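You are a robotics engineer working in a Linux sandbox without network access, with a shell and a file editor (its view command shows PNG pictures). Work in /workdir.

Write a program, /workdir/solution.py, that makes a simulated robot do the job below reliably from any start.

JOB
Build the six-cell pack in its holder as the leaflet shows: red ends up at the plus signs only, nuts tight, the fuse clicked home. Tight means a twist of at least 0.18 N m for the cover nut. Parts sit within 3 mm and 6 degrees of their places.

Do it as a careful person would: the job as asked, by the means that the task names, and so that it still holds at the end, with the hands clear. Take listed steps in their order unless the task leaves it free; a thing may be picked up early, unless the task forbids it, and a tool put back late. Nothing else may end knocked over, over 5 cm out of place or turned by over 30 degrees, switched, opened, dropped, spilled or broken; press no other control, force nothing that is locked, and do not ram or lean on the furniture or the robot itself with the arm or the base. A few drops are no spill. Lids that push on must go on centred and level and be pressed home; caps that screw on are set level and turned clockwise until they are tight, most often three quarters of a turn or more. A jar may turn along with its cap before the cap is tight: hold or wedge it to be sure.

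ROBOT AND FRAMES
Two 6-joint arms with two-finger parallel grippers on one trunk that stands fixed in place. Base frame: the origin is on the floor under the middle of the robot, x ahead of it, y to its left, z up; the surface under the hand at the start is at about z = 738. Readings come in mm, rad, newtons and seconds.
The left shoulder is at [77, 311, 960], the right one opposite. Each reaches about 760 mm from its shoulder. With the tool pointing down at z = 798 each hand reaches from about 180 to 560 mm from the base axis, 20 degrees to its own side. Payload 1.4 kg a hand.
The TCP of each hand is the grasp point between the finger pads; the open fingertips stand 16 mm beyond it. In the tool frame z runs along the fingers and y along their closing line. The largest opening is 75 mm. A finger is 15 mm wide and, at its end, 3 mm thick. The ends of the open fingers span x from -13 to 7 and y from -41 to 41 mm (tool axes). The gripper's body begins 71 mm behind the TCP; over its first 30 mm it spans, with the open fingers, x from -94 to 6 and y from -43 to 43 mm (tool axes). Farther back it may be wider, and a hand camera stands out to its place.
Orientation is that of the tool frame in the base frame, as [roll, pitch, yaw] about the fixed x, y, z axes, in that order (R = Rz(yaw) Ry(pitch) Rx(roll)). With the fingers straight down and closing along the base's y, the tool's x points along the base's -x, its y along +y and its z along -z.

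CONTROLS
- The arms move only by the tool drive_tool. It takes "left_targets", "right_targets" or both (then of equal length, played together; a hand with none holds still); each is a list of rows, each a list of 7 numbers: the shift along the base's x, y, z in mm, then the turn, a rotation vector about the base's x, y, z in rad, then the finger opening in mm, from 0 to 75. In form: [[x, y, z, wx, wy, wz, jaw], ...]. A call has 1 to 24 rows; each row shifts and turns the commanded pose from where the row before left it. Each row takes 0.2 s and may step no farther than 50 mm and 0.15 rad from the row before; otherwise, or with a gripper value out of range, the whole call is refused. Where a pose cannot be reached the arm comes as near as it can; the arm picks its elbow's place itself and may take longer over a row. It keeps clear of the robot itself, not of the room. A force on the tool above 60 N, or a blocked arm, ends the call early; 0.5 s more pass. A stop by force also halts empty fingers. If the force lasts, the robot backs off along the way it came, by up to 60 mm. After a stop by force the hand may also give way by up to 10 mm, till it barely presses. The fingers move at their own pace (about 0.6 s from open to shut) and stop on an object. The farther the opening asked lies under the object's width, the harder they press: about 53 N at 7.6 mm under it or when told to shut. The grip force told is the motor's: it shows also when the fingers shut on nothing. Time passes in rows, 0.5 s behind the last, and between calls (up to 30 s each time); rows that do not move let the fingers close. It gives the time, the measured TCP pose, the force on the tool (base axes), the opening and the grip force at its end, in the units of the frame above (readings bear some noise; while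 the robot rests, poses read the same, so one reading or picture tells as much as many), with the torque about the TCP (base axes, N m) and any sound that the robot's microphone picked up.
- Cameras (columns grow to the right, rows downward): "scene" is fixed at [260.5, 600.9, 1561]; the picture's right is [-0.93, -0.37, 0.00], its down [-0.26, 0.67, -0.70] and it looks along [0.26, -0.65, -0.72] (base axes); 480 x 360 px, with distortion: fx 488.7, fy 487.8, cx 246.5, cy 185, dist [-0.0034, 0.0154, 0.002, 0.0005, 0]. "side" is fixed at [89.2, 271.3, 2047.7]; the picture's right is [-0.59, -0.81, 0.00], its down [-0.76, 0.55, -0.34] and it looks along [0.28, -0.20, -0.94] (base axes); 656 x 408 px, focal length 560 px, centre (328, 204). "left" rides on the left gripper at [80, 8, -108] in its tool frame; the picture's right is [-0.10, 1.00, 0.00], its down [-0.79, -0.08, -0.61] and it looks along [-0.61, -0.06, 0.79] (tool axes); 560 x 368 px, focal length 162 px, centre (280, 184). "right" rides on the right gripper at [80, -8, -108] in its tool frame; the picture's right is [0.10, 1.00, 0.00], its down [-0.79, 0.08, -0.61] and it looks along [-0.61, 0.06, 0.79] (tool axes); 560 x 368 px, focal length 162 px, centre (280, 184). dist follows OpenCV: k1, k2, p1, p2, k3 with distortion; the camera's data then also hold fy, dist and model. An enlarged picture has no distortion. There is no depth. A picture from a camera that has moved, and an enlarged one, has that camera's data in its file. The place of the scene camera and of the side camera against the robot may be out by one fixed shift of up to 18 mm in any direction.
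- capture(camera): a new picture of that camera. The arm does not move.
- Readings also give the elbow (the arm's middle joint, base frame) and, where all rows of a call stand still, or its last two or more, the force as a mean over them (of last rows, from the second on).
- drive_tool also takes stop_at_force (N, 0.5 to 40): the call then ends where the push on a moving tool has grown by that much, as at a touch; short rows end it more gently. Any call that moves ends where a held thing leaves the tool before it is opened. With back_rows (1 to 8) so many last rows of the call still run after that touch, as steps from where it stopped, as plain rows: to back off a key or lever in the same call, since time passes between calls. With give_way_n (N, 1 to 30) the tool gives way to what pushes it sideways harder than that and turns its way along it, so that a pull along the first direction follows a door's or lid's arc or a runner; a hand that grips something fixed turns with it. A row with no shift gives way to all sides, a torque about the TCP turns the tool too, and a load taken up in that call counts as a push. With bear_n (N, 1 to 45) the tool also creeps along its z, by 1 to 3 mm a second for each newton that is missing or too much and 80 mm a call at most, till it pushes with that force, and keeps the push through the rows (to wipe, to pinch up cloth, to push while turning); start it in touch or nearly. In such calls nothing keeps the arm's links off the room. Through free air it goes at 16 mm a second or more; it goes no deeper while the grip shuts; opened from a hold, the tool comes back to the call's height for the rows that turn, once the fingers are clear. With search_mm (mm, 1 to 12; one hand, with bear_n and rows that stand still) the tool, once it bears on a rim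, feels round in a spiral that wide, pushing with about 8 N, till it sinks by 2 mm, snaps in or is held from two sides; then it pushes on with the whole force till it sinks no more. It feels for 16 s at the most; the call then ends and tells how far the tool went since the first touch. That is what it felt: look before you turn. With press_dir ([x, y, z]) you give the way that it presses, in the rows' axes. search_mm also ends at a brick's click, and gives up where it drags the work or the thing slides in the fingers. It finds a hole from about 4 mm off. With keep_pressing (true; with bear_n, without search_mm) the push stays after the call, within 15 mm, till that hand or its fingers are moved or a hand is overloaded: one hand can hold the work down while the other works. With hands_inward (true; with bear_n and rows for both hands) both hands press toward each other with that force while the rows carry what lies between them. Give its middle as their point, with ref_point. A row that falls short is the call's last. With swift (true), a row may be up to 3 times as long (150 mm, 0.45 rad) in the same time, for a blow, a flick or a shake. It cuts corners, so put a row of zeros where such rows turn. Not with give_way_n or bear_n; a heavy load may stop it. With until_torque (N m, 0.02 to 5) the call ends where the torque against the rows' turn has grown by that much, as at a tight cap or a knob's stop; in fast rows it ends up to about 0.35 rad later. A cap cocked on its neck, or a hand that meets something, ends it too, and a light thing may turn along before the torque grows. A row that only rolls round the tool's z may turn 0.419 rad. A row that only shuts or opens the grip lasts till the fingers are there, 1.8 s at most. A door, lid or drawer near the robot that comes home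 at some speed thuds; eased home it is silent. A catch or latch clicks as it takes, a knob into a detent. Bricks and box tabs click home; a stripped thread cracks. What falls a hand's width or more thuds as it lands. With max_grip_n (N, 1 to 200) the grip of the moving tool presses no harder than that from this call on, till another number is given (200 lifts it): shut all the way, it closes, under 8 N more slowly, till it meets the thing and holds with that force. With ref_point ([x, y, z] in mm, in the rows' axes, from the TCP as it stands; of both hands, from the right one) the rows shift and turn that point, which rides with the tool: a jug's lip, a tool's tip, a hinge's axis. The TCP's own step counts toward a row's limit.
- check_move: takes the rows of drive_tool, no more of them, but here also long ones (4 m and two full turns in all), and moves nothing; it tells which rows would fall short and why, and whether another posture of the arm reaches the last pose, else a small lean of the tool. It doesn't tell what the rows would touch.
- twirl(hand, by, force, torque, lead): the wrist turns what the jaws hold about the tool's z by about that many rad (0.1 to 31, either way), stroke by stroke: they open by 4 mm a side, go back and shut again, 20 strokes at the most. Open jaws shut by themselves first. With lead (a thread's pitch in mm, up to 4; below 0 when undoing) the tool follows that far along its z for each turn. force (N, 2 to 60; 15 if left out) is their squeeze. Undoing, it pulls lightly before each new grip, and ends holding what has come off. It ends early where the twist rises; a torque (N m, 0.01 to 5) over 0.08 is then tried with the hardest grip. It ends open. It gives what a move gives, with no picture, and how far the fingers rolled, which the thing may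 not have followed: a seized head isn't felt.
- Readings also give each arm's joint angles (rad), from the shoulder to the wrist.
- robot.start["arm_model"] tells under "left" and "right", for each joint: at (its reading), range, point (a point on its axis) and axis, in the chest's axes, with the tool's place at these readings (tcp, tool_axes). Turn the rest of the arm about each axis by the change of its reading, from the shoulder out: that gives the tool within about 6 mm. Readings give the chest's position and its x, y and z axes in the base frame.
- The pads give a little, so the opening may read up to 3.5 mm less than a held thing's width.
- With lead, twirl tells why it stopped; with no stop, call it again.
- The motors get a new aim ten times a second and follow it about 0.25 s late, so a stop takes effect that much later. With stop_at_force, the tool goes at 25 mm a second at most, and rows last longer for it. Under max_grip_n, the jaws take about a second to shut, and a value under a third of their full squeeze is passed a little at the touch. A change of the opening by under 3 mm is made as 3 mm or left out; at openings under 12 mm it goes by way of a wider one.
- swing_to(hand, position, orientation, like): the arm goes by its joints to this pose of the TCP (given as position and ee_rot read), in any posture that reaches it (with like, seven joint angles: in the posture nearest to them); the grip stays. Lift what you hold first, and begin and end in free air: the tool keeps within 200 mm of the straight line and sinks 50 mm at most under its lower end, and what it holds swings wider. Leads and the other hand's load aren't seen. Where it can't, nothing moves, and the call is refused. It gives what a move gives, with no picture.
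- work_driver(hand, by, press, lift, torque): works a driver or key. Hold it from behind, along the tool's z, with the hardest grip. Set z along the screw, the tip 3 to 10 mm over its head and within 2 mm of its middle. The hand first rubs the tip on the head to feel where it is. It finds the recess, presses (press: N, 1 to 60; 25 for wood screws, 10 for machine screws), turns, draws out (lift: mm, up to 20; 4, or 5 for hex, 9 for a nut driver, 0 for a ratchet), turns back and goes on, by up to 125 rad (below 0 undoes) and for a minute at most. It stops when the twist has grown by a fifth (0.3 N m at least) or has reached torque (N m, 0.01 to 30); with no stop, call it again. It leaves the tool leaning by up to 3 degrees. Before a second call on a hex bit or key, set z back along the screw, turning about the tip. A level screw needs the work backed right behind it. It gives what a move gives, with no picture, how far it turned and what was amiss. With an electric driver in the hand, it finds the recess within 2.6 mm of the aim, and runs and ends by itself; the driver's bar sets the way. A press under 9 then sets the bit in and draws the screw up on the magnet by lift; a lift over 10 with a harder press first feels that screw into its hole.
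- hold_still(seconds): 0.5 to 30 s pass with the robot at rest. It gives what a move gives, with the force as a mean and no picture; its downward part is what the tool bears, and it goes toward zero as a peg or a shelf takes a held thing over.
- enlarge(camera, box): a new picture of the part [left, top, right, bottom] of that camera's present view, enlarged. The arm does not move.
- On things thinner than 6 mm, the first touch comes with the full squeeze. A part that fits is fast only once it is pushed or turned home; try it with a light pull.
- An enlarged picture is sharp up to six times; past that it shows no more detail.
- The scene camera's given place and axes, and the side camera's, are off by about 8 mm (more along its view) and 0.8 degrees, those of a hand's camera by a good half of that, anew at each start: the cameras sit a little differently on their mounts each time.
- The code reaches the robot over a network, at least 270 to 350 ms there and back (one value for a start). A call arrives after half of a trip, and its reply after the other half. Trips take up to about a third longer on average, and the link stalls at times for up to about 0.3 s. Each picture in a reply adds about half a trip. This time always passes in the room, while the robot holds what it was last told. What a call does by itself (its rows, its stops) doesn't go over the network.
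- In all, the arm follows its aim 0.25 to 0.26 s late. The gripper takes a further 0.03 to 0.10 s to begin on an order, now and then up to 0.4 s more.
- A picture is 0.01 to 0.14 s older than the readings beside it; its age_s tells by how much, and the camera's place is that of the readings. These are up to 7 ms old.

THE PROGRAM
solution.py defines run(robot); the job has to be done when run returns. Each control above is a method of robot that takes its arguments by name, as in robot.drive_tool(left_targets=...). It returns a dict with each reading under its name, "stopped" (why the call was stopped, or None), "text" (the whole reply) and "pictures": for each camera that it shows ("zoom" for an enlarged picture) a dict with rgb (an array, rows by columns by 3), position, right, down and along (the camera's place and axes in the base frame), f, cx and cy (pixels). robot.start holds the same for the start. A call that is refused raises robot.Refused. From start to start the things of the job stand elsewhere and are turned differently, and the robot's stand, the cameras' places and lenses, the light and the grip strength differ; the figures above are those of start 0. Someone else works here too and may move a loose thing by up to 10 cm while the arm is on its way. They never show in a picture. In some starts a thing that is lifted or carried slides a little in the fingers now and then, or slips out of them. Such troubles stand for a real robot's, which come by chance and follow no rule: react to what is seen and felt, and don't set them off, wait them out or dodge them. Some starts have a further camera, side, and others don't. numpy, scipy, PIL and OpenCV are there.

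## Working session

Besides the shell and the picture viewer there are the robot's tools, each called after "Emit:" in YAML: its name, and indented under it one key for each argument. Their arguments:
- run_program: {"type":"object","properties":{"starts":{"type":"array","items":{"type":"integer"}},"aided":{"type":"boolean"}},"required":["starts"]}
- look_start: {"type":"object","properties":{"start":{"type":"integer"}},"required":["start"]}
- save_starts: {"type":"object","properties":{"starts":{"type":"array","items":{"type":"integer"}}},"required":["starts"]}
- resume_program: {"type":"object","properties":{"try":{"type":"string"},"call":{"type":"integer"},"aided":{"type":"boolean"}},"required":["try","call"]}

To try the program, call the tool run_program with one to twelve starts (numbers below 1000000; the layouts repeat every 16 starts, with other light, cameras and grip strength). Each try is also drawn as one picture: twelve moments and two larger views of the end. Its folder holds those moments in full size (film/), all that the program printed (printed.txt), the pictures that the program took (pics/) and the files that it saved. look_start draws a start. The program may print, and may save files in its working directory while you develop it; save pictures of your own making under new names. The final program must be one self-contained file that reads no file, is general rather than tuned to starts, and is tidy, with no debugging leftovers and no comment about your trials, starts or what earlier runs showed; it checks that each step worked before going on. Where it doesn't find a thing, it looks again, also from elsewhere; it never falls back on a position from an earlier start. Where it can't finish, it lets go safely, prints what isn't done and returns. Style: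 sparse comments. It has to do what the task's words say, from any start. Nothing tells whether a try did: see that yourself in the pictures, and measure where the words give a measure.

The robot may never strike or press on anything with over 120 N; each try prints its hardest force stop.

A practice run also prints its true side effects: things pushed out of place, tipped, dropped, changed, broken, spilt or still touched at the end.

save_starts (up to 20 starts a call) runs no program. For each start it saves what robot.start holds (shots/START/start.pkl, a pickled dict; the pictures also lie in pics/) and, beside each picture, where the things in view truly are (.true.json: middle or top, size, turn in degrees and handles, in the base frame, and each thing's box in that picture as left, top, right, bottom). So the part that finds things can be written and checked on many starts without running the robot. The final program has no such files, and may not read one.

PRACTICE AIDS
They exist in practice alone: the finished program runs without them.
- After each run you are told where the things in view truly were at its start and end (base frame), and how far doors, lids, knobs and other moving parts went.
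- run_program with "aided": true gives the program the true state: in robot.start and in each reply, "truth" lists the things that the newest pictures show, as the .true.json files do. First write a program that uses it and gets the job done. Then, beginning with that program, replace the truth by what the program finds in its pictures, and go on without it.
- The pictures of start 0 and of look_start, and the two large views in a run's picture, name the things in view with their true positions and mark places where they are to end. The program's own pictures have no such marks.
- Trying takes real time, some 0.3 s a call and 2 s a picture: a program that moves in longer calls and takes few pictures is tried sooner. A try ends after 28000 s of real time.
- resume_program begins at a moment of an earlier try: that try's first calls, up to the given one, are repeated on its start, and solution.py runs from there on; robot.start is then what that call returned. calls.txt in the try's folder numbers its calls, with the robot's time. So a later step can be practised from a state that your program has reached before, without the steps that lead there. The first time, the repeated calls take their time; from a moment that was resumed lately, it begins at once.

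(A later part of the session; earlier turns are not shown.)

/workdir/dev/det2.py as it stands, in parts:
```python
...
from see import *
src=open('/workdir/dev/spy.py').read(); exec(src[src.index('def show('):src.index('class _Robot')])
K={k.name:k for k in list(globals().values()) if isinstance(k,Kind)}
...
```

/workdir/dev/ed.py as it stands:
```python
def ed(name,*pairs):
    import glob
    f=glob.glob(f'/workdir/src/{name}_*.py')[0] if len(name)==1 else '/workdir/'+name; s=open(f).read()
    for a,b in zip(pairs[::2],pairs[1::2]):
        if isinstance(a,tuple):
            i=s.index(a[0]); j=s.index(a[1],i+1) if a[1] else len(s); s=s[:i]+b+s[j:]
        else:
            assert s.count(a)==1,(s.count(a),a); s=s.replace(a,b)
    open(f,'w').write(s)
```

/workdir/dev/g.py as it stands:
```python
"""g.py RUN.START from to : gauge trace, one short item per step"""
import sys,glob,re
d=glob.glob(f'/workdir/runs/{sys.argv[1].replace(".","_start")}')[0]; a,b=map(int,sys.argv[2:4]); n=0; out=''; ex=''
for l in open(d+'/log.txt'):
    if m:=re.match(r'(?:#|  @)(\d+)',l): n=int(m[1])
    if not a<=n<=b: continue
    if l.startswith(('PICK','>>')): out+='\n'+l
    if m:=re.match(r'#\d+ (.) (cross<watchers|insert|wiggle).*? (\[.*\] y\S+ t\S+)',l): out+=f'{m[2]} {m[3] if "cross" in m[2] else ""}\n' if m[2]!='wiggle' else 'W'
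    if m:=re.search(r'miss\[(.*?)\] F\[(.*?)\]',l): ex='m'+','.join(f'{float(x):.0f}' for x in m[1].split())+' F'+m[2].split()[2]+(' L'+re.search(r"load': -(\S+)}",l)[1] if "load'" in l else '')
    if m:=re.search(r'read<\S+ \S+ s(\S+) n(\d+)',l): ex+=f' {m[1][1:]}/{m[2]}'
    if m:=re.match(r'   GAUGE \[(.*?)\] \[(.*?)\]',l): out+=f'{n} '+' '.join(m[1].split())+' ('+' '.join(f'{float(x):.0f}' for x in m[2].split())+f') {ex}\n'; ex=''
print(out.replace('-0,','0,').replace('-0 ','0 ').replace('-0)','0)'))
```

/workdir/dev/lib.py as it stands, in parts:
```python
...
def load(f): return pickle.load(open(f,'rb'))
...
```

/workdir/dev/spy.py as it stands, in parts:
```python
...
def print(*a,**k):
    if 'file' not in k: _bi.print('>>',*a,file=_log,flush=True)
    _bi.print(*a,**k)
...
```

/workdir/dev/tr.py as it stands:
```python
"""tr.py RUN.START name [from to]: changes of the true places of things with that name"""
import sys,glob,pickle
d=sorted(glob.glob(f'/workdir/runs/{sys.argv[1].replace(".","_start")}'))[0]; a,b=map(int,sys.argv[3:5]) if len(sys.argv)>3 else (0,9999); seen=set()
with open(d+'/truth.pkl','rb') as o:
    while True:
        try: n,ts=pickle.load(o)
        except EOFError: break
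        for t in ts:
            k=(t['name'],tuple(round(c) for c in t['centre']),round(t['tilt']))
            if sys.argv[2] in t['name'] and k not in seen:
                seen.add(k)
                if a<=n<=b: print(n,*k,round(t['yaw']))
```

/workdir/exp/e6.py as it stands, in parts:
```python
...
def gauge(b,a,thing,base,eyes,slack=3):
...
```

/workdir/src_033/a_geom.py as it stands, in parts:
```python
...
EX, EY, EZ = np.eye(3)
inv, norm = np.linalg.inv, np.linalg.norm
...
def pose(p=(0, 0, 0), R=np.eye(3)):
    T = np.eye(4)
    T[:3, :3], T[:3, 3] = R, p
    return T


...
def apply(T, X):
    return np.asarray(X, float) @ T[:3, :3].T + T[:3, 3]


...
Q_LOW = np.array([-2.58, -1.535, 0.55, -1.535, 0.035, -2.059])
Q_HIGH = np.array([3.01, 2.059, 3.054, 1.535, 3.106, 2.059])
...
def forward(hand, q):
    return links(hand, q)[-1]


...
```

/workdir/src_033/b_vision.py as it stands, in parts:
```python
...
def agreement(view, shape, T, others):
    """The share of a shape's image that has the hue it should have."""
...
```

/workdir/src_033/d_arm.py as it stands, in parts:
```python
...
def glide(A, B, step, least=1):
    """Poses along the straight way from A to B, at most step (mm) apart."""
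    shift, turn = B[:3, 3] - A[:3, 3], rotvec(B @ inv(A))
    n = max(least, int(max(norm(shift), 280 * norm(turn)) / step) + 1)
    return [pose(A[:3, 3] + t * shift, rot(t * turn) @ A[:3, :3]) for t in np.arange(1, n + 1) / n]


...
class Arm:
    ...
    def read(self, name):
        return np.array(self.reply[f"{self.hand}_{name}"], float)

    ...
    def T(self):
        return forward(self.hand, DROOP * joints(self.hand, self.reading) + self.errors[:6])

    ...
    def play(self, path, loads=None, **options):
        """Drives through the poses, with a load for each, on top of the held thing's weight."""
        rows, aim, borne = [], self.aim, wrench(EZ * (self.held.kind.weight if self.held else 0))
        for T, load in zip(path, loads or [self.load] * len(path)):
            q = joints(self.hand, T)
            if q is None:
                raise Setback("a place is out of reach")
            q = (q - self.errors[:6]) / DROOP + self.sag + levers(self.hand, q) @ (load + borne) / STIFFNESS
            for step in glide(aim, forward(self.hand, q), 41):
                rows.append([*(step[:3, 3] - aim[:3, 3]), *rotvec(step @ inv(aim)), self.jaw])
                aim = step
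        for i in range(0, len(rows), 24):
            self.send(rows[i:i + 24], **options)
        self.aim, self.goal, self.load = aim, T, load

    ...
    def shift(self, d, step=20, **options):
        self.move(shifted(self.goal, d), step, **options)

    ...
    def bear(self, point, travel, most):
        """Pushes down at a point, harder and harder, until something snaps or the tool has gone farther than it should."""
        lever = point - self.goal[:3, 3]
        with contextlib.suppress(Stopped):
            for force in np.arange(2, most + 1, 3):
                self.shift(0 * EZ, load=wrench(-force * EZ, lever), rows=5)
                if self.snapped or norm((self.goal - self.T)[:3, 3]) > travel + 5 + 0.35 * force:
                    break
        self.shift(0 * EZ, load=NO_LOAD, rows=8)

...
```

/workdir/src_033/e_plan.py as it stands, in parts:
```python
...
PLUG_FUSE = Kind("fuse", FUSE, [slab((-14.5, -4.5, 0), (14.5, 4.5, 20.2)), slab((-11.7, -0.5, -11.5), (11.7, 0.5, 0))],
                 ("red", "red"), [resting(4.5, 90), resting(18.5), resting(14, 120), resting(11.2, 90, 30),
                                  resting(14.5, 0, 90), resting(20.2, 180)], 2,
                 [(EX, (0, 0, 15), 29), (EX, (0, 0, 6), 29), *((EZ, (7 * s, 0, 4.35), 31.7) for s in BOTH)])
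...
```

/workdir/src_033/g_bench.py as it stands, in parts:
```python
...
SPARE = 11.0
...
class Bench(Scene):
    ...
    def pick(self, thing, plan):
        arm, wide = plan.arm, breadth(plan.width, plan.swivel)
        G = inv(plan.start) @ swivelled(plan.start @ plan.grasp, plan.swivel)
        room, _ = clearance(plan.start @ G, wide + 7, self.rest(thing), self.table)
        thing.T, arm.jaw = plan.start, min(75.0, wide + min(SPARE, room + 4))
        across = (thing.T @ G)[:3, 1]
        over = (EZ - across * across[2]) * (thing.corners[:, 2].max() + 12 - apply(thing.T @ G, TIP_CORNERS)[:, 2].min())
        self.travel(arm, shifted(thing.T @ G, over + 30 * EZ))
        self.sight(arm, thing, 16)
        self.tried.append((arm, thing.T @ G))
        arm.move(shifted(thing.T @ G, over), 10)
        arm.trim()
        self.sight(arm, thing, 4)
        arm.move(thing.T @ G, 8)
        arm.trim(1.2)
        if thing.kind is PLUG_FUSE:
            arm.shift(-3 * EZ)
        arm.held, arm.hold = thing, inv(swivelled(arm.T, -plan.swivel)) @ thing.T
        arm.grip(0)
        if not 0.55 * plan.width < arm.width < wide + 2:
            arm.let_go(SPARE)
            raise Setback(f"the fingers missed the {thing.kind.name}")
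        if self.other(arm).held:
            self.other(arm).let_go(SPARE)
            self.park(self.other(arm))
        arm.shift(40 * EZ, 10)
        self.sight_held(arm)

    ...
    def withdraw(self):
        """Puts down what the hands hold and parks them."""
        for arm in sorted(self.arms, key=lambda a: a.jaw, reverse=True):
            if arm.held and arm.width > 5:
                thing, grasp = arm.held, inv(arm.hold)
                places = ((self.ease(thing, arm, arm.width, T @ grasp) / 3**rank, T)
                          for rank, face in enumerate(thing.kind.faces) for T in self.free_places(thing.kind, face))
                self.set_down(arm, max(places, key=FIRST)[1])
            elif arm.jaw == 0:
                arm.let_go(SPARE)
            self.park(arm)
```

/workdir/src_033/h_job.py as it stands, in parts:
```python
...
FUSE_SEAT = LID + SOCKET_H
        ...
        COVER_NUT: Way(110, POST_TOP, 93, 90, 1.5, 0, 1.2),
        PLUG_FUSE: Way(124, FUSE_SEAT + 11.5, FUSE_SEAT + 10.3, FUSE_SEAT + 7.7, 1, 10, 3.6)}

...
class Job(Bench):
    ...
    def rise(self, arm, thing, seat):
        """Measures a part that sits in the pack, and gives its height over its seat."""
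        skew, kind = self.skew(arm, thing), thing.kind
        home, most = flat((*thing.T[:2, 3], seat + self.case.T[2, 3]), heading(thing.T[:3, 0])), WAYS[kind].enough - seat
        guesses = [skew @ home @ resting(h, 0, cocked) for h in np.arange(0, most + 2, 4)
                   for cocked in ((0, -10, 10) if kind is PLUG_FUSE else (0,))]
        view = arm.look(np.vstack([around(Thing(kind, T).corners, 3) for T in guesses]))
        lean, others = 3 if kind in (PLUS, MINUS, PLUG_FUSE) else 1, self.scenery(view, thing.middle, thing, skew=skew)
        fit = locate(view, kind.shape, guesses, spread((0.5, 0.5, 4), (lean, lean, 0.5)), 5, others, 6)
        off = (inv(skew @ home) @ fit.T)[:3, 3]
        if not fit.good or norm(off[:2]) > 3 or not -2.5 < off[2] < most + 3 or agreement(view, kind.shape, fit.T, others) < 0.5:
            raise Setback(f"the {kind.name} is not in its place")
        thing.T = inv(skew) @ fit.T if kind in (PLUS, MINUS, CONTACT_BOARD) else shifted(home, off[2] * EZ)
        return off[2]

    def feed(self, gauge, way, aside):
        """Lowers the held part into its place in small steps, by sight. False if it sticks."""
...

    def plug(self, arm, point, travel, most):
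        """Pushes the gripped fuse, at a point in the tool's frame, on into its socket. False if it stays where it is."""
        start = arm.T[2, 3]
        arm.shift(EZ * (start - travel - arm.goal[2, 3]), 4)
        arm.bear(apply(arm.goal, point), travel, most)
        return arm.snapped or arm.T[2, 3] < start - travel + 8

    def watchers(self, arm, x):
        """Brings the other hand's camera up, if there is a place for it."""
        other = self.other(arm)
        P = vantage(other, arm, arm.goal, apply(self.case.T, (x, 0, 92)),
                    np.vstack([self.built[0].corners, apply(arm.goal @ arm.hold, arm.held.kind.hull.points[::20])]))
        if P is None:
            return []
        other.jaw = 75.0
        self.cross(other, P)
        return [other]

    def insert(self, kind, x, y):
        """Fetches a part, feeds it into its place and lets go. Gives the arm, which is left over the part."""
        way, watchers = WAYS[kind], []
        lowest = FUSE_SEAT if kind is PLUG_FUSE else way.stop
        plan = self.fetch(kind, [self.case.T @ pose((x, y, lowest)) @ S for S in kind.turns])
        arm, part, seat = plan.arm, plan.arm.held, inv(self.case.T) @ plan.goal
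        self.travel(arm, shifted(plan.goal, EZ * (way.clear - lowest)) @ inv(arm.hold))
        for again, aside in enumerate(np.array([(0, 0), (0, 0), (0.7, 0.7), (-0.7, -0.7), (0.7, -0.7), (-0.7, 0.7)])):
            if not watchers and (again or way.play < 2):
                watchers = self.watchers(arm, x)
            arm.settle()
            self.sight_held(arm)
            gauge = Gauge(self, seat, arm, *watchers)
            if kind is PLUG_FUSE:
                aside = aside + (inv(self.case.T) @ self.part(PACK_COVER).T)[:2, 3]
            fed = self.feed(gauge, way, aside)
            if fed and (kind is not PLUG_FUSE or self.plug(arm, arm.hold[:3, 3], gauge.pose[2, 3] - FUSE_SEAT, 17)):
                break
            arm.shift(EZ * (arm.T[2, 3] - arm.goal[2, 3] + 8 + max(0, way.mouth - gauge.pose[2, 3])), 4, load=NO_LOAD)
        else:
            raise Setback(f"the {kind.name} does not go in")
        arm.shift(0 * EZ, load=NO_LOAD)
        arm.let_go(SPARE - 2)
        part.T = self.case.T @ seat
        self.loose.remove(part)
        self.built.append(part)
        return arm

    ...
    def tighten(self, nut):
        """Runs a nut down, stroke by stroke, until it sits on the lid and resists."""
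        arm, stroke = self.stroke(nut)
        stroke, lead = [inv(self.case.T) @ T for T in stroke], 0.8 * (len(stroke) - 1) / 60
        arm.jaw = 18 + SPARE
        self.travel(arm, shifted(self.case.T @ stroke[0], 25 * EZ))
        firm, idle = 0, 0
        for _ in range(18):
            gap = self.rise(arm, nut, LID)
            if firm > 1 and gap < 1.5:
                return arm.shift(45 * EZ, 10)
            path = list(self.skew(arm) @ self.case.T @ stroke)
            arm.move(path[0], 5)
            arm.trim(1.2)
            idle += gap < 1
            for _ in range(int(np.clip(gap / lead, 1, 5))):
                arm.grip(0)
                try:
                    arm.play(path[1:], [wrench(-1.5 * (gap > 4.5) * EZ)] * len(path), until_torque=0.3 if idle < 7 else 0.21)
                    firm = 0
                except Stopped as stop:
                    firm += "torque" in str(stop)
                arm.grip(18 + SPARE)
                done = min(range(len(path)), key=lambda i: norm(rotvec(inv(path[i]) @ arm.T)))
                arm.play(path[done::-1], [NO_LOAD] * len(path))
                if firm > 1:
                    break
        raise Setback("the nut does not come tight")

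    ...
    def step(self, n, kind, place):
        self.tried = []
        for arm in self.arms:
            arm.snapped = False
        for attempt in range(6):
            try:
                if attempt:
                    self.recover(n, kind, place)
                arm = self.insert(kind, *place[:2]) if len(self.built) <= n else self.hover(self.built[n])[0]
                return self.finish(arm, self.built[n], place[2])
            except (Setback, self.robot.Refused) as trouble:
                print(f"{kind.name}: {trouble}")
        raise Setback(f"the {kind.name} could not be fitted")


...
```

View /workdir/out/a.png

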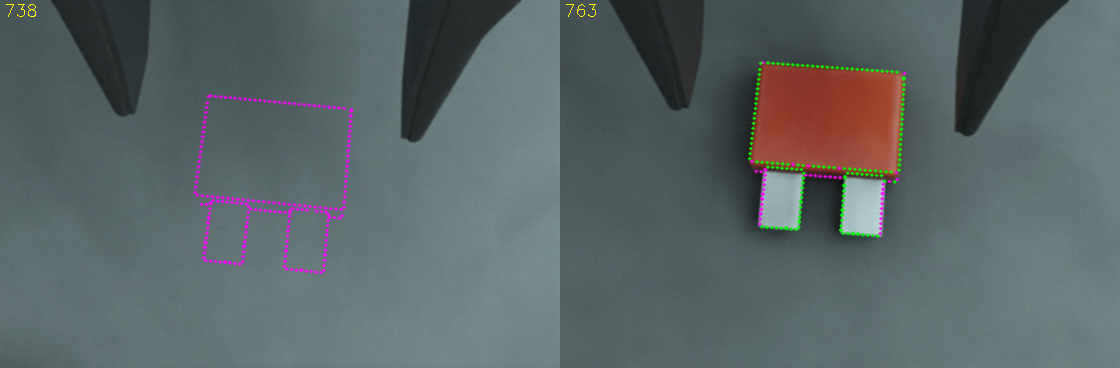

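```bash
cd /workdir && python dev/g.py 033.21 670 790 | cut -c1-120 | head -60; for s in 16 17 19 20 23 24 25 26 31; do echo == $s; grep -n 'GAUGE\|bear\|snap\|RISE fuse' runs/033_start$s/log.txt | tail -12 | sed -E 's/ hold .*//; s/ M\[.*\]//; s/ +/ /g' | awk '/GAUGE/{g=$0;next}{if(g){print g;g=""};print}' | cut -c1-130; done
```

```text
PICK fuse right ease 1.48 w29 sw0 x0 from [ 305.8 -300.   761.6] y0 t-15 to [495.5  39.1 865. ] y5 t75
cross<watchers [492.4 197.5 943.5] y-25 t45
693 -1.4 -2.6 128.6 (-1 0 0) m0,0,0 F1 .86/71 .73/132
696 -2.3 -1.1 115.9 (-1 0 0) m0,0,0 F1 .67/64 .72/134
699 0.3 -0.4 110.8 (0 0 0) m0,0,-1 F0 .54/50 .79/139
702 -0.3 -0.7 108.5 (1 -1 2) m0,-1,-2 F3 .67/50 .75/117
705 -0.9 -0.6 108.7 (0 0 1) m-1,-1,0 F0 .64/54 .80/120
708 -1.1 -0.3 108.5 (0 0 0) m0,-2,0 F2 L1.2 .65/49 .76/117
711 -1.1 -0.4 108.2 (0 0 0) m0,-3,-1 F3 L2.4 .62/45 .79/123
714 -1.2 -0.4 107.8 (0 0 0) m0,-2,-1 F3 L3.6 .71/52 .77/119
W717 -1.2 -0.4 107.7 (0 0 -1) m0,-2,-1 F3 L3.6 .70/50 .81/125
W720 -1.2 -0.4 107.7 (0 0 0) m0,-2,-2 F5 L3.6 .68/46 .79/119
insert 
726 -1. -3.2 109.1 (-3 -1 0) m0,-1,-6 F1 .59/22 .77/119
729 -5.9 3.6 114.7 (4 2 0) m1,2,6 F1 .62/71 .69/126
732 -2.8 -0.7 109.2 (0 0 0) m1,2,5 F-1 .62/52 .74/115
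735 -2.7 -0.1 108.9 (-1 0 1) m1,3,6 F-1 .58/49 .76/113
738 -2.3 -0.4 108.9 (-1 0 0) m0,4,6 F2 L1.2 .50/43 .61/51 .75/114
741 -2.3 -0.5 108.4 (0 0 0) m-1,4,6 F2 L2.4 .69/52 .80/121
744 -2.3 -0.4 108.4 (0 0 0) m-1,4,6 F4 L2.4 .67/51 .78/120
747 -2.2 -0.3 108.1 (0 0 0) m-2,4,6 F4 L3.6 .64/52 .77/118
W750 -2.2 -0.3 107.9 (-1 0 0) m-2,5,6 F4 L3.6 .58/41 .78/119
W753 -2.1 -0.3 107.8 (-1 0 0) m-2,5,5 F5 L3.6 .65/42 .77/115
insert 
759 3. 1.1 113.5 (-1 0 -4) m0,3,0 F-4 .51/41 .69/126
762 -3.1 0.2 115.4 (2 0 2) m1,0,4 F0 .62/58 .72/138
765 0.2 1. 111.7 (1 0 0) m1,-1,5 F0 .60/65 .72/134
768 0.4 0.9 108.7 (0 0 0) m1,-2,4 F1 .61/49 .77/119
771 0.4 0.9 108.8 (0 0 0) m1,-2,6 F0 .56/48 .76/114
774 -0. -0.4 108.2 (-1 0 0) m0,-3,5 F3 L1.2 .61/47 .78/114
777 -0.1 -0.2 108.3 (0 -1 -1) m0,-5,5 F4 L1.2 .66/43 .80/122
780 -0.2 -0.4 108. (1 0 -1) m-1,-6,5 F6 L2.4 .61/46 .79/116
783 -0.6 -0.3 107.6 (0 0 0) m-2,-6,4 F5 L3.6 .71/46 .79/117
W786 -0.6 -0.3 107.4 (0 0 0) m-2,-6,4 F5 L3.6 .61/45 .75/110
W789 -0.7 -0.3 107.3 (-1 0 0) m-2,-6,4 F5 L3.6 .61/43 .77/112
insert 

== 16
1681:#874 r bear<plug n8 [513.7 -73.1 864.6] y-9 t68 miss[1. 0.5 5.5] F[-1 0 -2] w28.2/53 
1692: RISE fuse 6.64
1702: RISE fuse 5.54
1717:#893 r bear<plug n5 [527.6 -74.2 867.1] y-7 t25 miss[-0.1 -0.7 4.5] F[-2 -2 3] w28.2/53 {'load': -2.0}
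1718:#894 r bear<plug n5 [527.6 -74.2 867.1] y-7 t25 miss[-0.2 -0.7 3.9] F[-7 -4 5] w28.2/53 {'load': -5.0}
1719:#895 r bear<plug n5 [527.6 -74.2 867.1] y-7 t25 miss[-0.9 -0.1 2.8] F[-5 -2 10] w28.2/53 {'load': -8.0}
1720:#896 r bear<plug n5 [527.6 -74.2 867.1] y-7 t25 miss[-0.8 -0.6 2.6] F[-4 -2 12] w28.2/53 {'load': -11.0}
1721:#897 r bear<plug n5 [527.6 -74.2 867.1] y-7 t25 miss[-1.5 -0.2 -1.1] F[ 1 1 13] w28.2/53 {'load': -14.0}
1722: NOTE 898 heard: snap
1723:#898 r bear<plug n5 [527.6 -74.2 867.1] y-7 t25 miss[-2.1 -0.8 -2.9] F[ 0 1 18] w28.2/53 {'load': -17.0}
1724:#899 r bear<plug n8 [527.6 -74.2 867.1] y-7 t25 miss[ 0.5 -0.4 1.1] F[-2 -1 0] w28.2/53 
1735: RISE fuse 0.06
== 17
1528:#861 l bear<plug n8 [539. 60.4 868.6] y9 t76 miss[1. 2.2 4.6] F[-4 2 5] w28.1/50 
1539: RISE fuse 5.24
1549: RISE fuse 4.06
1564:#880 l bear<plug n5 [553.4 65. 876.5] y7 t30 miss[1.2 0.9 3.4] F[ 2 -1 5] w28.3/50 {'load': -2.0}
1565:#881 l bear<plug n5 [553.4 65. 876.5] y7 t30 miss[ 0.8 -0.3 2.4] F[ 1 -1 7] w28.3/50 {'load': -5.0}
1566:#882 l bear<plug n5 [553.4 65. 876.5] y7 t30 miss[ 0.1 -0. 1.1] F[-3 2 8] w28.3/50 {'load': -8.0}
1567:#883 l bear<plug n5 [553.4 65. 876.5] y7 t30 miss[-0.4 -0.2 0.1] F[-4 1 11] w28.3/50 {'load': -11.0}
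1568:#884 l bear<plug n5 [553.4 65. 876.5] y7 t30 miss[-0.9 0.8 -1.7] F[-2 0 10] w28.3/50 {'load': -14.0}
1569: NOTE 885 heard: snap
1570:#885 l bear<plug n5 [553.4 65. 876.5] y7 t30 miss[-1. 1.7 -5.4] F[ 4 -2 16] w28.3/50 {'load': -17.0}
1571:#886 l bear<plug n8 [553.4 65. 876.5] y7 t30 miss[ 0.9 -0.4 -0.3] F[-9 6 -1] w28.3/51 
1582: RISE fuse 0.4
== 19
1302: GAUGE [ -1.2 0.8 107.3] [-0.3 0. 0.6]
1304:#694 l bear<plug n5 [513.6 73.6 851.8] y3 t64 miss[ 4.6 -2.6 7.6] F[0 0 3] w27.9/58 {'load': -2.0}
1305:#695 l bear<plug n5 [513.6 73.6 851.8] y3 t64 miss[ 4. -2.9 6.4] F[0 2 6] w27.9/58 {'load': -5.0}
1306:#696 l bear<plug n5 [513.6 73.6 851.8] y3 t64 miss[ 3.2 -3.7 5.3] F[2 0 7] w27.9/58 {'load': -8.0}
1307:#697 l bear<plug n5 [513.6 73.6 851.8] y3 t64 miss[ 2.4 -3.6 3.3] F[ 0 2 10] w27.9/58 {'load': -11.0}
1308:#698 l bear<plug n5 [513.6 73.6 851.8] y3 t64 miss[ 2. -4.6 0.6] F[ 0 2 13] w27.9/58 {'load': -14.0}
1309:#699 l bear<plug n5 [513.6 73.6 851.8] y3 t64 miss[-0.5 -3.6 -5.3] F[ 4 0 13] w27.9/58 {'load': -17.0}
1310: NOTE 700 heard: snap
1311:#700 l bear<plug n8 [513.6 73.6 851.8] y3 t64 miss[ 4.8 -2.4 2.9] F[ 5 0 -1] w27.9/58 
1322: RISE fuse 1.69
== 20
1391: GAUGE [ -1.5 0.1 106.1] [-1.4 -0.1 2.1]
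1393:#729 l bear<plug n5 [486.3 98.9 859.2] y8 t80 miss[-1. -0.3 3.7] F[-1 0 4] w28.0/53 {'load': -2.0}
1394: NOTE 730 heard: snap
1395:#730 l bear<plug n5 [486.3 98.9 859.2] y8 t80 miss[-0.8 -0.4 -1.5] F[-2 1 5] w28.0/54 {'load': -5.0}
1396:#731 l bear<plug n8 [486.3 98.9 859.2] y8 t80 miss[-1.2 -1.3 1. ] F[-3 2 -1] w28.0/54 
1407: RISE fuse 1.51
== 23
1453: GAUGE [ 0.6 0.1 106.7] [-0.3 0. -0.7]
1455:#766 r bear<plug n5 [ 485.5 -129.7 856.4] y-2 t79 miss[ 1.7 -2.8 5.5] F[-3 0 0] w27.8/55 {'load': -2.0}
1456:#767 r bear<plug n5 [ 485.5 -129.7 856.4] y-2 t79 miss[-0.3 -1.9 2.6] F[-4 -1 9] w27.8/55 {'load': -5.0}
1457:#768 r bear<plug n5 [ 485.5 -129.7 856.4] y-2 t79 miss[-0.8 -1.4 0.6] F[-3 0 6] w27.8/55 {'load': -8.0}
1458: NOTE 769 heard: snap
1459:#769 r bear<plug n5 [ 485.5 -129.7 856.4] y-2 t79 miss[-1.5 -1.2 -4.9] F[-2 -2 12] w27.8/55 {'load': -11.0}
1460:#770 r bear<plug n8 [ 485.5 -129.7 856.4] y-2 t79 miss[ 0.5 -2.4 1.1] F[-3 -1 1] w27.8/55 
1471: RISE fuse 1.04
== 24
1525: RISE fuse 4.71
1535: RISE fuse 5.22
1550:#880 r bear<plug n5 [589.6 -17.3 876.1] y1 t45 miss[ 0.4 -0.5 3.9] F[-8 -4 2] w28.4/57 {'load': -2.0}
1551:#881 r bear<plug n5 [589.6 -17.3 876.1] y1 t45 miss[-0.2 -0.8 2.9] F[-8 -5 6] w28.4/56 {'load': -5.0}
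1552:#882 r bear<plug n5 [589.6 -17.3 876.1] y1 t45 miss[-1. 0.5 2.6] F[ 3 2 10] w28.4/57 {'load': -8.0}
1553:#883 r bear<plug n5 [589.6 -17.3 876.1] y1 t45 miss[-1.4 0.2 1. ] F[ 0 0 12] w28.4/58 {'load': -11.0}
1554:#884 r bear<plug n5 [589.6 -17.3 876.1] y1 t45 miss[-2.4 -0.9 -0.9] F[ 0 1 15] w28.4/57 {'load': -14.0}
1555:#885 r bear<plug n5 [589.6 -17.3 876.1] y1 t45 miss[-3.1 -1.2 -2.2] F[-2 -1 17] w28.4/57 {'load': -17.0}
1556: NOTE 886 heard: snap
1557:#886 r bear<plug n5 [589.6 -17.3 876.1] y1 t45 miss[-4.2 -2. -8.4] F[-2 -1 19] w28.2/57 {'load': -20.0}
1558:#887 r bear<plug n8 [589.6 -17.3 876.1] y1 t45 miss[ 0.5 -0.4 0.9] F[-1 0 0] w28.2/57 
1569: RISE fuse 0.61
== 25
1536:#828 r bear<plug n5 [ 543.9 -151.8 871.5] y-6 t15 miss[-0.9 0. 3.9] F[1 0 5] w28.0/58 {'load': -5.0}
1537:#829 r bear<plug n5 [ 543.9 -151.8 871.5] y-6 t15 miss[-1.6 1.5 2.9] F[ 5 1 10] w28.0/58 {'load': -8.0}
1538:#830 r bear<plug n5 [ 543.9 -151.8 871.5] y-6 t15 miss[-1.2 -0.2 1.9] F[ 0 0 10] w28.0/58 {'load': -11.0}
1539:#831 r bear<plug n5 [ 543.9 -151.8 871.5] y-6 t15 miss[-1.3 0.5 1.2] F[ 5 1 14] w28.0/58 {'load': -14.0}
1540:#832 r bear<plug n5 [ 543.9 -151.8 871.5] y-6 t15 miss[-1.9 0.6 -0.3] F[ 0 -1 16] w28.0/58 {'load': -17.0}
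1541:#833 r bear<plug n5 [ 543.9 -151.8 871.5] y-6 t15 miss[-2.2 1.2 -1.4] F[ 0 0 18] w28.0/58 {'load': -20.0}
1542:#834 r bear<plug n5 [ 543.9 -151.8 871.5] y-6 t15 miss[-2.9 0.8 -2.8] F[ 1 0 20] w28.0/58 {'load': -23.0}
1543:#835 r bear<plug n5 [ 543.9 -151.8 871.5] y-6 t15 miss[-4. -0.3 -5.5] F[-2 0 23] w28.0/58 {'load': -26.0}
1544: NOTE 836 heard: snap
1545:#836 r bear<plug n5 [ 543.9 -151.8 871.5] y-6 t15 miss[ -5. 0.3 -10.3] F[ 1 0 25] w28.0/58 {'load': -29.0}
1546:#837 r bear<plug n8 [ 543.9 -151.8 871.5] y-6 t15 miss[-0.9 0.2 0.1] F[-6 -2 0] w28.0/58 
1557: RISE fuse 1.28
== 26
1487: RISE fuse 5.54
1504:#820 l bear<plug n5 [521.5 73.4 876.5] y-1 t20 miss[-0.2 0.8 4.8] F[-2 1 0] w28.1/53 {'load': -2.0}
1505:#821 l bear<plug n5 [521.5 73.4 876.5] y-1 t20 miss[-0.5 1. 4.3] F[-2 1 4] w28.1/53 {'load': -5.0}
1506:#822 l bear<plug n5 [521.5 73.4 876.5] y-1 t20 miss[-1.1 0.7 3.6] F[-2 1 7] w28.1/53 {'load': -8.0}
1507:#823 l bear<plug n5 [521.5 73.4 876.5] y-1 t20 miss[-1.4 1. 3. ] F[-3 2 10] w28.1/54 {'load': -11.0}
1508:#824 l bear<plug n5 [521.5 73.4 876.5] y-1 t20 miss[-1.4 0.9 2.5] F[-2 1 12] w28.1/53 {'load': -14.0}
1509:#825 l bear<plug n5 [521.5 73.4 876.5] y-1 t20 miss[-1.8 1.2 1.4] F[ 0 0 16] w28.1/53 {'load': -17.0}
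1510:#826 l bear<plug n5 [521.5 73.4 876.5] y-1 t20 miss[-3.4 0.5 0.5] F[-4 1 18] w28.1/52 {'load': -20.0}
1511: NOTE 827 heard: snap
1512:#827 l bear<plug n5 [521.5 73.4 876.5] y-1 t20 miss[-3.3 2.1 -4.3] F[ 0 0 20] w28.1/53 {'load': -23.0}
1513:#828 l bear<plug n8 [521.5 73.4 876.5] y-1 t20 miss[-0.2 -0.2 -0. ] F[-5 4 1] w28.1/53 
1524: RISE fuse 1.19
== 31
1715:#853 r bear<plug n5 [536.7 -23.6 866.1] y0 t30 miss[2.2 1.2 4.3] F[-5 -4 2] w28.6/56 {'load': -2.0}
1716:#854 r bear<plug n5 [536.7 -23.6 866.1] y0 t30 miss[1.4 2.3 4.1] F[2 1 8] w28.6/55 {'load': -5.0}
1717:#855 r bear<plug n5 [536.7 -23.6 866.1] y0 t30 miss[0.9 2.3 2.8] F[-7 -4 9] w28.6/55 {'load': -8.0}
1718:#856 r bear<plug n5 [536.7 -23.6 866.1] y0 t30 miss[1.2 1.3 1.9] F[-6 -4 10] w28.6/55 {'load': -11.0}
1719:#857 r bear<plug n5 [536.7 -23.6 866.1] y0 t30 miss[0.7 1.2 1.4] F[ 3 2 16] w28.6/55 {'load': -14.0}
1720:#858 r bear<plug n5 [536.7 -23.6 866.1] y0 t30 miss[-1.1 1.5 -0.3] F[-2 -2 16] w28.6/55 {'load': -17.0}
1721:#859 r bear<plug n5 [536.7 -23.6 866.1] y0 t30 miss[-2.5 1. -2.7] F[ 3 2 21] w28.6/55 {'load': -20.0}
1722:#860 r bear<plug n5 [536.7 -23.6 866.1] y0 t30 miss[-2.4 -0. -4. ] F[-1 -1 23] w28.3/55 {'load': -23.0}
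1723: NOTE 861 heard: snap
1724:#861 r bear<plug n5 [536.7 -23.6 866.1] y0 t30 miss[-3.1 0.8 -8.7] F[ 0 0 24] w28.3/55 {'load': -26.0}
1725:#862 r bear<plug n8 [536.7 -23.6 866.1] y0 t30 miss[2.9 1. 0.5] F[-6 -4 -1] w28.1/55 
1736: RISE fuse 0.37
```

```bash
cd /workdir && python dev/g.py 033.21 790 1151 | grep -E '^W|insert|>>|PICK' | cut -c1-90; for s in 16 17 22 24 25 26 28 31; do n=$(grep 'STEP 10' runs/033_start$s/log.txt | awk '{print $4}'); echo == $s; python dev/g.py 033.$s $n 1000 | grep -v PICK | awk '$4<109.3 || /insert/' | cut -d' ' -f1-4,8-10 | tr '\n' '|' | sed -E 's/ \.[0-9]+\/[0-9]+//g'; echo; done
```

```text
insert 
W822 -1.1 -0.6 107.7 (0 0 -1) m4,-4,7 F4 L3.6 .67/48 .79/118
W825 -1.3 -0.5 107.7 (-1 0 0) m4,-3,7 F5 L3.6 .63/46 .82/124
insert 
W861 -0.7 -0.7 107.8 (-1 0 0) m2,2,6 F3 L3.6 .54/46 .80/115
W864 -0.7 -0.8 107.8 (-1 0 0) m2,1,6 F4 L3.6 .72/52 .78/118
insert 
W894 -3.2 -0.3 108. (0 0 0) m0,4,6 F2 L3.6 .72/51 .79/116
W897 -3. -0.3 107.9 (0 0 0) m1,2,5 F4 L3.6 .65/44 .80/118
insert 
>> fuse: the fuse does not go in
PICK fuse right ease 1.47 w29 sw0 x0 from [ 307.5 -116.1  761.3] y30 t-15 to [495.8  39.7 
W977 -1. -0.5 107.7 (0 0 0) m0,-3,1 F4 L3.6 .62/40 .68/98
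W980 -1.1 -0.6 107.6 (-2 0 0) m0,-3,0 F4 L3.6 .61/38 .73/103
insert 
W1019 -3.3 -0.6 108. (-1 0 0) m0,7,6 F5 L3.6 .61/42 .70/103
W1022 -3.2 -0.6 107.9 (-2 0 0) m0,7,6 F4 L3.6 .56/37 .71/103
insert 
W1058 -1.7 -0.4 107.5 (0 0 0) m-1,1,6 F5 L3.6 .70/48 .73/105
W1061 -1.8 -0.4 107.4 (0 0 1) m-1,1,6 F4 L3.6 .71/48 .71/103
insert 
W1097 -3.2 -0.9 108. (1 0 0) m2,2,8 F4 L3.6 .62/43 .73/106
W1100 -3.2 -0.8 107.9 (2 0 0) m2,3,7 F4 L3.6 .61/46 .78/111
insert 
W1142 -0.7 -1.1 108. (-1 0 0) m3,0,8 F4 L3.6 .57/39 .66/101
W1145 -0.7 -0.9 107.7 (-2 0 0) m3,0,8 F4 L3.6 .63/42 .66/99
insert 
== 16
|831 -2.7 -0.6 107.8 m2,-3,-1 F1|834 -2.5 -0.6 108.2 m2,-2,0 F0|837 -2.6 -0.4 108.3 m2,-1,-1 F2 L1.2|840 -2.4 -0.4 108.1 m2,0,0 F0 L2.4|843 -2.4 -0.2 108. m1,2,-1 F4 L3.6|W846 -2.1 -0.1 107.2 m1,1,-1 F4 L3.6|W849 -2.1 -0.2 107.5 m1,1,-1 F3 L3.6|W852 -1.9 -0.1 107. m1,1,-1 F4 L3.6|insert |866 0.5 -0.1 105.1 m0,0,-7 F-4|insert |||
== 17
|cross<watchers [ 534.3 -109.9 y50 t45|827 -2.2 -0.8 108. m-1,4,-1 F2|830 -1.6 -1.1 107.2 m-2,5,-2 F1|833 -1.6 -0.9 107.3 m-2,5,-2 F4|836 -1.4 -0.8 107.1 m-2,8,-2 F0 L1.2|839 -1.1 -1. 106.2 m-3,8,-3 F5 L2.4|insert |853 -0.7 -0.9 105.4 m-3,6,-8 F-3|insert |||
== 22
||699 -0.9 -0.5 108.5 m0,0,0 F1|702 -1.5 -0.5 108.2 m-1,1,0 F1|705 -1.2 -0.6 107.7 m-1,2,-1 F4 L1.2|708 -0.9 -0.6 107.3 m-2,3,-1 F1 L1.2|711 -0.9 -0.6 107.3 m-2,3,-1 F4 L2.4|714 -0.4 0. 106.9 m-3,3,-2 F5 L3.6|717 -0.7 0.3 106.7 m-2,3,-1 F4 L3.6|insert |740 -2.4 0.6 107.4 m2,0,3 F-3|743 -0.3 0.9 109.2 m2,0,4 F7|746 -0. -0.1 107.9 m2,-1,4 F1 L1.2|749 0. -0.2 107.8 m2,-1,4 F1 L1.2|752 -0. -0.3 107.5 m1,-1,4 F4 L2.4|755 -0. -0.1 107.4 m1,-2,3 F7 L3.6|W758 0. 0.1 107.1 m1,-2,3 F5 L3.6|insert |772 -0.4 -1. 104.9 m0,-1,-6 F-3|insert |||
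== 24
||853 -1.7 -0.7 106.1 m-2,0,-2 F2|insert |||
== 25
|759 1.6 0.5 108.4 m0,-2,-1 F1|765 -0.5 -0.4 109. m0,-2,1 F2|768 -0.1 -0.2 108.2 m0,-2,1 F1|771 -0.5 0.1 107.8 m0,-3,2 F-2|774 -0.4 0.2 107.9 m0,-2,2 F1|777 -0.6 0.3 107.8 m0,-3,1 F4 L1.2|780 -0.6 -0.1 107.5 m-1,-2,1 F6 L2.4|783 -0.8 0.2 106.8 m-1,-2,0 F5 L3.6|786 -0.6 0.6 106.7 m-1,-2,1 F5 L3.6|insert |800 -0.5 -0.6 104.3 m-3,-2,-8 F-2|insert |||
== 26
||763 -1.3 -0.5 108.5 m1,0,1 F1|769 -0.4 -0.5 108.3 m2,0,3 F0|772 -0.4 -0.6 108.5 m2,0,4 F0|775 -0.4 -0.6 108. m2,-1,3 F2 L1.2|778 -0.4 -0.7 107.9 m1,-1,4 F2 L1.2|781 -0.4 -0.7 107.5 m1,-1,3 F2 L2.4|784 -0.4 -0.7 107.5 m0,-1,4 F3 L2.4|787 -0.5 -0.6 107. m1,-2,4 F3 L3.6|790 -0.6 -0.6 107. m0,0,3 F6 L3.6|insert |||
== 28
|||||791 2.4 0.6 108.5 m1,1,0 F0|794 1.4 -0.5 106.9 m1,0,-2 F1|797 1.3 -1.1 107.2 m1,-2,-1 F2|800 1.2 -0.7 107.2 m0,-3,-1 F2 L1.2|803 1. -1.1 106.8 m0,-3,-1 F1 L2.4|806 0.5 0.1 106.5 m1,-4,-1 F5 L2.4|insert |||
== 31
|731 1.4 -2.5 108.7 m-2,-2,0 F0|740 -0.7 -1.5 108.7 m1,-3,2 F-2|743 -0.7 -1.4 108.7 m0,-3,3 F1|746 -0.7 -1.5 108.4 m1,-2,2 F2 L1.2|749 -0.7 -1.4 108.2 m0,-1,2 F3 L2.4|752 -0.6 -1.2 107.5 m0,-2,1 F6 L3.6|755 -0.6 -1.4 107.6 m1,-2,2 F5 L3.6|W758 -0.6 -1.6 107.6 m1,-2,2 F4 L3.6|W761 -0.6 -1.6 107.5 m1,-3,2 F4 L3.6|insert |770 -3.2 -0.1 108.7 m1,1,0 F-1|773 -2.5 -0.6 108.7 m1,2,0 F0|776 -2.5 -0.6 108.5 m1,3,0 F0 L1.2|779 -2.3 -0.7 108.4 m1,5,0 F2 L2.4|782 -1.4 -0.8 108.2 m0,6,0 F2 L3.6|W785 -1.2 -0.9 107.9 m0,6,0 F0 L3.6|W788 -1.1 -0.9 107.7 m1,4,-1 F4 L3.6|insert |809 1.3 -0.1 108.5 m1,-1,5 F0|812 -0.2 -2. 108.7 m0,0,6 F2|815 -0.4 -1.7 107.9 m0,-2,5 F5 L1.2|818 -0.5 -1.8 107.5 m-2,-1,5 F4 L1.2|821 -0.9 -1.7 106.7 m-3,0,4 F5 L2.4|824 -0.8 -1.6 106.8 m-5,1,4 F6 L2.4|827 -0.7 -1.5 106.5 m-6,2,4 F6 L3.6|insert |||
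```

```bash
cd /workdir && python dev/lg.py 033.17 294 309 | cut -c1-170; python dev/tr.py 033.17 board 290 312 | cut -c1-150 | head -12; python dev/see.py 033.17 2 1 298 303 >/dev/null 2>&1; ls runs/033_start17/v | grep -E '^0(29|30).*png' | tr '\n' ' '
```

```text
== 033_start17
#295 l cross n25 [250 400 950] y10 t-0 miss[0.7 -3.2 -1.8] F[1 0 -1] w29.9/0 
#296 r cross n20 [458.3 -181.4 812.4] y-63 t10 miss[-2.9 2.2 -5.7] F[-6 -3 1] w59.9/0 
 @297 sight BOARD s0.97 n838 [453.9 -182.7 747] [0.3 -0.1 117.2] moved[-5.6 1.4 1.7]
#298 r pick n3 [452.7 -180.1 784.1] y-63 t10 miss[-1.9 0.2 -5] F[-4 -1 1] w59.9/0 
#299 r trim n1 [452.7 -180.1 784.1] y-63 t10 miss[-3.3 -0.3 -4.3] F[0 -1 -1] w59.9/0 
#300 r trim n1 [452.7 -180.1 784.1] y-63 t10 miss[-0.3 -0.1 0.1] F[-2 0 -1] w59.9/0 
 @301 sight BOARD s0.95 n812 [454.3 -183.9 746.9] [0.4 -0.2 117] moved[0.4 -1.2 -0.1]
#302 r pick n3 [453.1 -181.3 764.6] y-63 t10 miss[4.2 2.2 8.3] F[0 -1 2] w59.9/0 
#303 r trim n1 [453.1 -181.3 764.6] y-63 t10 miss[4.1 1.6 7.3] F[-4 0 5] w59.9/0 
#304 r trim n1 [453.1 -181.3 764.6] y-63 t10 miss[4 1.8 6.9] F[0 1 8] w59.9/0 
#305 r trim n1 [453.1 -181.3 764.6] y-63 t10 miss[3.9 1.6 7.2] F[1 1 9] w59.9/0 
#306 r pick grip 0 F[0 -1 9] w0.0/38
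#307 r let_go grip 12 F[-2 1 1] w12.1/0
#308 r let_go n4 [453.1 -181.3 809.6] y-63 t10 miss[-6.2 -3.2 -14.2] F[1 0 -1] w12.1/0 
>> contact board: the fingers missed the contact board
#309 r cross n20 [250 -400 950] y-10 t-0 miss[-1.9 -2.6 -9.9] F[0 0 0] w12.1/0 
306 contact board (476, -178, 749) 0 116
0292.png 0293.png 0297.png 0301.png 
```

```bash
cd /workdir && python dev/see.py 033.17 2 1 297 301 >/dev/null 2>&1; python dev/tr.py 033.17 board 200 345 | cut -c1-150 | head; grep -n 'contact board \[' runs/033_start17/log.txt | head -3; grep -n 'SURVEY' runs/033_start17/log.txt | head -3
```

```text
306 contact board (476, -178, 749) 0 116
339 contact board (477, -177, 749) 0 116
340 contact board (475, -178, 784) 1 116
342 contact board (381, -188, 909) 5 -161
343 contact board (344, -184, 840) 0 -61
344 contact board (344, -184, 801) 0 -61
46:      contact board [ 456.9 -184.2  745.6] [  0.2   0.1 116.8] 
456:      contact board [ 459.5 -184.1  745.3] [  0.3   0.2 117. ] 
572:      contact board [ 478.9 -175.3  744.5] [  0.2   0.3 116.7]
39:SURVEY 7.2s table 749.4 
451:SURVEY 1.1s table 749.4 
563:SURVEY 2.0s table 749.4 
```

View /workdir/out/a.png

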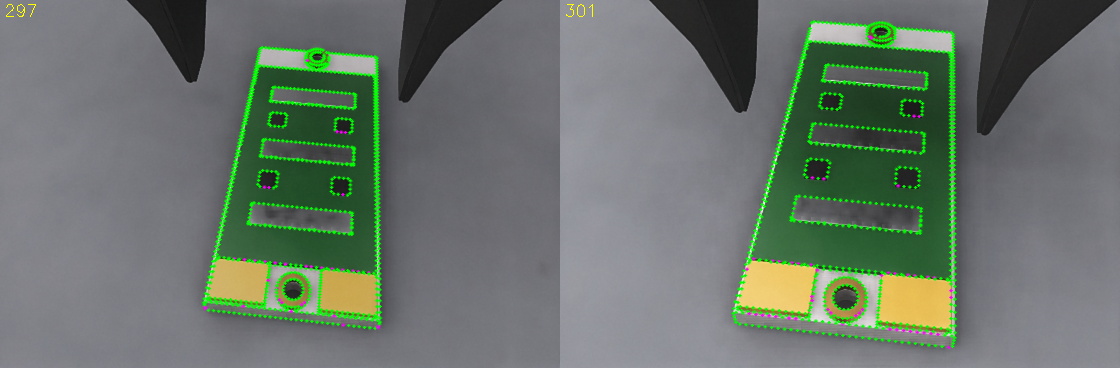

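```bash
cd /workdir && cat > /tmp/e.py <<'EOF'
import sys; sys.path.insert(0,'/workdir/dev')
from ed import ed
ed('h',
'FUSE_SEAT + 11.5, FUSE_SEAT + 10.3, FUSE_SEAT + 7.7','FUSE_SEAT + 11.5, FUSE_SEAT + 12.3, FUSE_SEAT + 7.7',
'''        if not fit.good or norm(off[:2]) > 3 or not -2.5 < off[2] < most + 3 or agreement(view, kind.shape, fit.T, others) < 0.5:
''','''        sure = fit.good and fit.score + agreement(view, kind.shape, fit.T, others) > 0.95
        if not sure or norm(off[:2]) > 3 or not -2.5 < off[2] < most + 3:
''',
('    def plug(self','    def watchers'),
'''    def plug(self, arm, point, travel, most):
        """Pushes the gripped fuse, at a point in the tool's frame, on into its socket."""
        arm.shift(EZ * (arm.T[2, 3] - travel - arm.goal[2, 3]), 4)
        arm.bear(apply(arm.goal, point), travel, most)

    def engage(self, gauge, most):
        """Pushes the blades of the held fuse in between their springs. False if they stay outside."""
        self.plug(gauge.arm, gauge.arm.hold[:3, 3], gauge.pose[2, 3] - FUSE_SEAT, most)
        if not gauge.arm.snapped:
            gauge.read()
        off = (gauge.pose - gauge.seat)[:3, 3]
        return gauge.arm.snapped or off[2] < 9 and norm(off[:2]) < 3.5

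''',
'''            fed = self.feed(gauge, way, aside)
            if fed and (kind is not PLUG_FUSE or self.plug(arm, arm.hold[:3, 3], gauge.pose[2, 3] - FUSE_SEAT, 17)):
''','''            if self.feed(gauge, way, aside) and (kind is not PLUG_FUSE or self.engage(gauge, min(17 + 6 * again, 26))):
''',
'if firm > 1 and gap < 1.5:','if firm > 1 and gap < min(0.9 + 0.4 * firm, 2.5):',
'for attempt in range(6):','for attempt in range(8):')
ed('d','for step in glide(aim, forward(self.hand, q), 41):','for step in glide(aim, forward(self.hand, np.clip(q, Q_LOW, Q_HIGH)), 41):')
ed('g','wide + min(SPARE, room + 4))','wide + min(20, room + 4))',
'''            if arm.held and arm.width > 5:
''','''            with contextlib.suppress(Stopped):
                if arm.held:
                    arm.shift(EZ, rows=5)
            if arm.held and arm.width > 5:
''')
EOF
python /tmp/e.py && python - <<'EOF'
import pickle
d=pickle.load(open('/workdir/runs/033_start17/start.pkl','rb'))
m=d['arm_model']['left']
print({k:(v if k!='joints' else [j['range'] for j in v]) for k,v in m.items()} if isinstance(m,dict) else m)
EOF
sed -n 1,400p src/b_vision.py | grep -n 'def \|^class \|^[A-Z_]* = ' 
```

```text
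{'at': [-0.68033, 0.06702, 0.0, 1.76104, 1.30778, 1.57027, -0.68138], 'range': [[-2.58309, 3.01942], [-1.53589, 2.05949], [0.0, 0.0], [0.03491, 3.05433], [-1.53589, 1.53589], [0.03491, 3.10669], [-2.05949, 2.05949]], 'point': [[60.0, 300.0, -40.9], [75.6, 312.6, 0.0], [75.6, 312.6, 0.0], [89.3, 323.7, 263.4], [285.4, 482.4, 259.1], [316.4, 507.5, 185.3], [285.8, 482.8, 149.8]], 'axis': [[0.0, 0.0, -1.0], [-0.6291, 0.7773, 0.0], [0.0, 0.0, 0.0], [-0.6291, 0.7773, 0.0], [-0.6291, 0.7773, 0.0], [0.7773, 0.6291, 0.0058], [-0.0049, -0.0032, 1.0]], 'slides': [False, False, False, False, False, False, False], 'tcp': [242.5, 483.2, 18.6], 'tool_axes': [[-1.0, 0.0009, -0.0048], [0.0009, 1.0, 0.0032], [0.0049, 0.0032, -1.0]]}
5:PAINT = {
13:def tone(rgb):
17:class Solid:
20:    def __init__(self, corners, paint, lines=(), step=1.5):
34:    def add(self, points, tangents):
37:    def edges(self, eye):
48:def box(middle, size, paint, step=1.5, quiet=False):
58:def drum(x, y, r, z0, z1, paint, step=1.5, rims=(0, 1), sides=True):
70:def spot(x, y, r, z, paint, step=1.2):
74:def corners_of(shape):
78:def cast(shape, T, eye, rays, grow=0.0):
97:def camera_pose(picture):
102:class View:
105:    def __init__(self, picture, T, arm=None, q=None):
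113:    def smooth(self):
117:    def shades(self):
121:    def project(self, X):
125:    def rays(self, uv):
129:    def on_level(self, uv, z):
133:    def inside(self, uv, border=3):
136:    def sample(self, image, uv):
141:def shape_edges(shape, eye):
145:class Outline:
151:    def __init__(self, view, shape, T, others=(), border=3):
174:    def match(self, change, some=slice(None)):
181:    def candidates(self, view, span):
195:def pixel_slopes(view, T, points):
206:def carried(cov, T, frame):
214:def spread(shift, turn, T=np.eye(4), frame=np.eye(4)):
219:def blend(estimates):
227:class Fit:
230:    def __init__(self, T, count=0, expected=0, info=np.zeros((6, 6))):
235:    def cov(self, prior=1e4 * np.eye(6)):
239:def refine(views, shape, T, cov, others=(), spans=(8, 4, 2.5), prior=None):
266:def nudged(view, T, point, shift, cov):
275:def edge_maps(rgb, scale):
284:def slide(view, shape, guesses, reach, others, keep):
309:def locate(view, shape, guesses, cov, slack, others=(), keep=3):
317:def agreement(view, shape, T, others):
```

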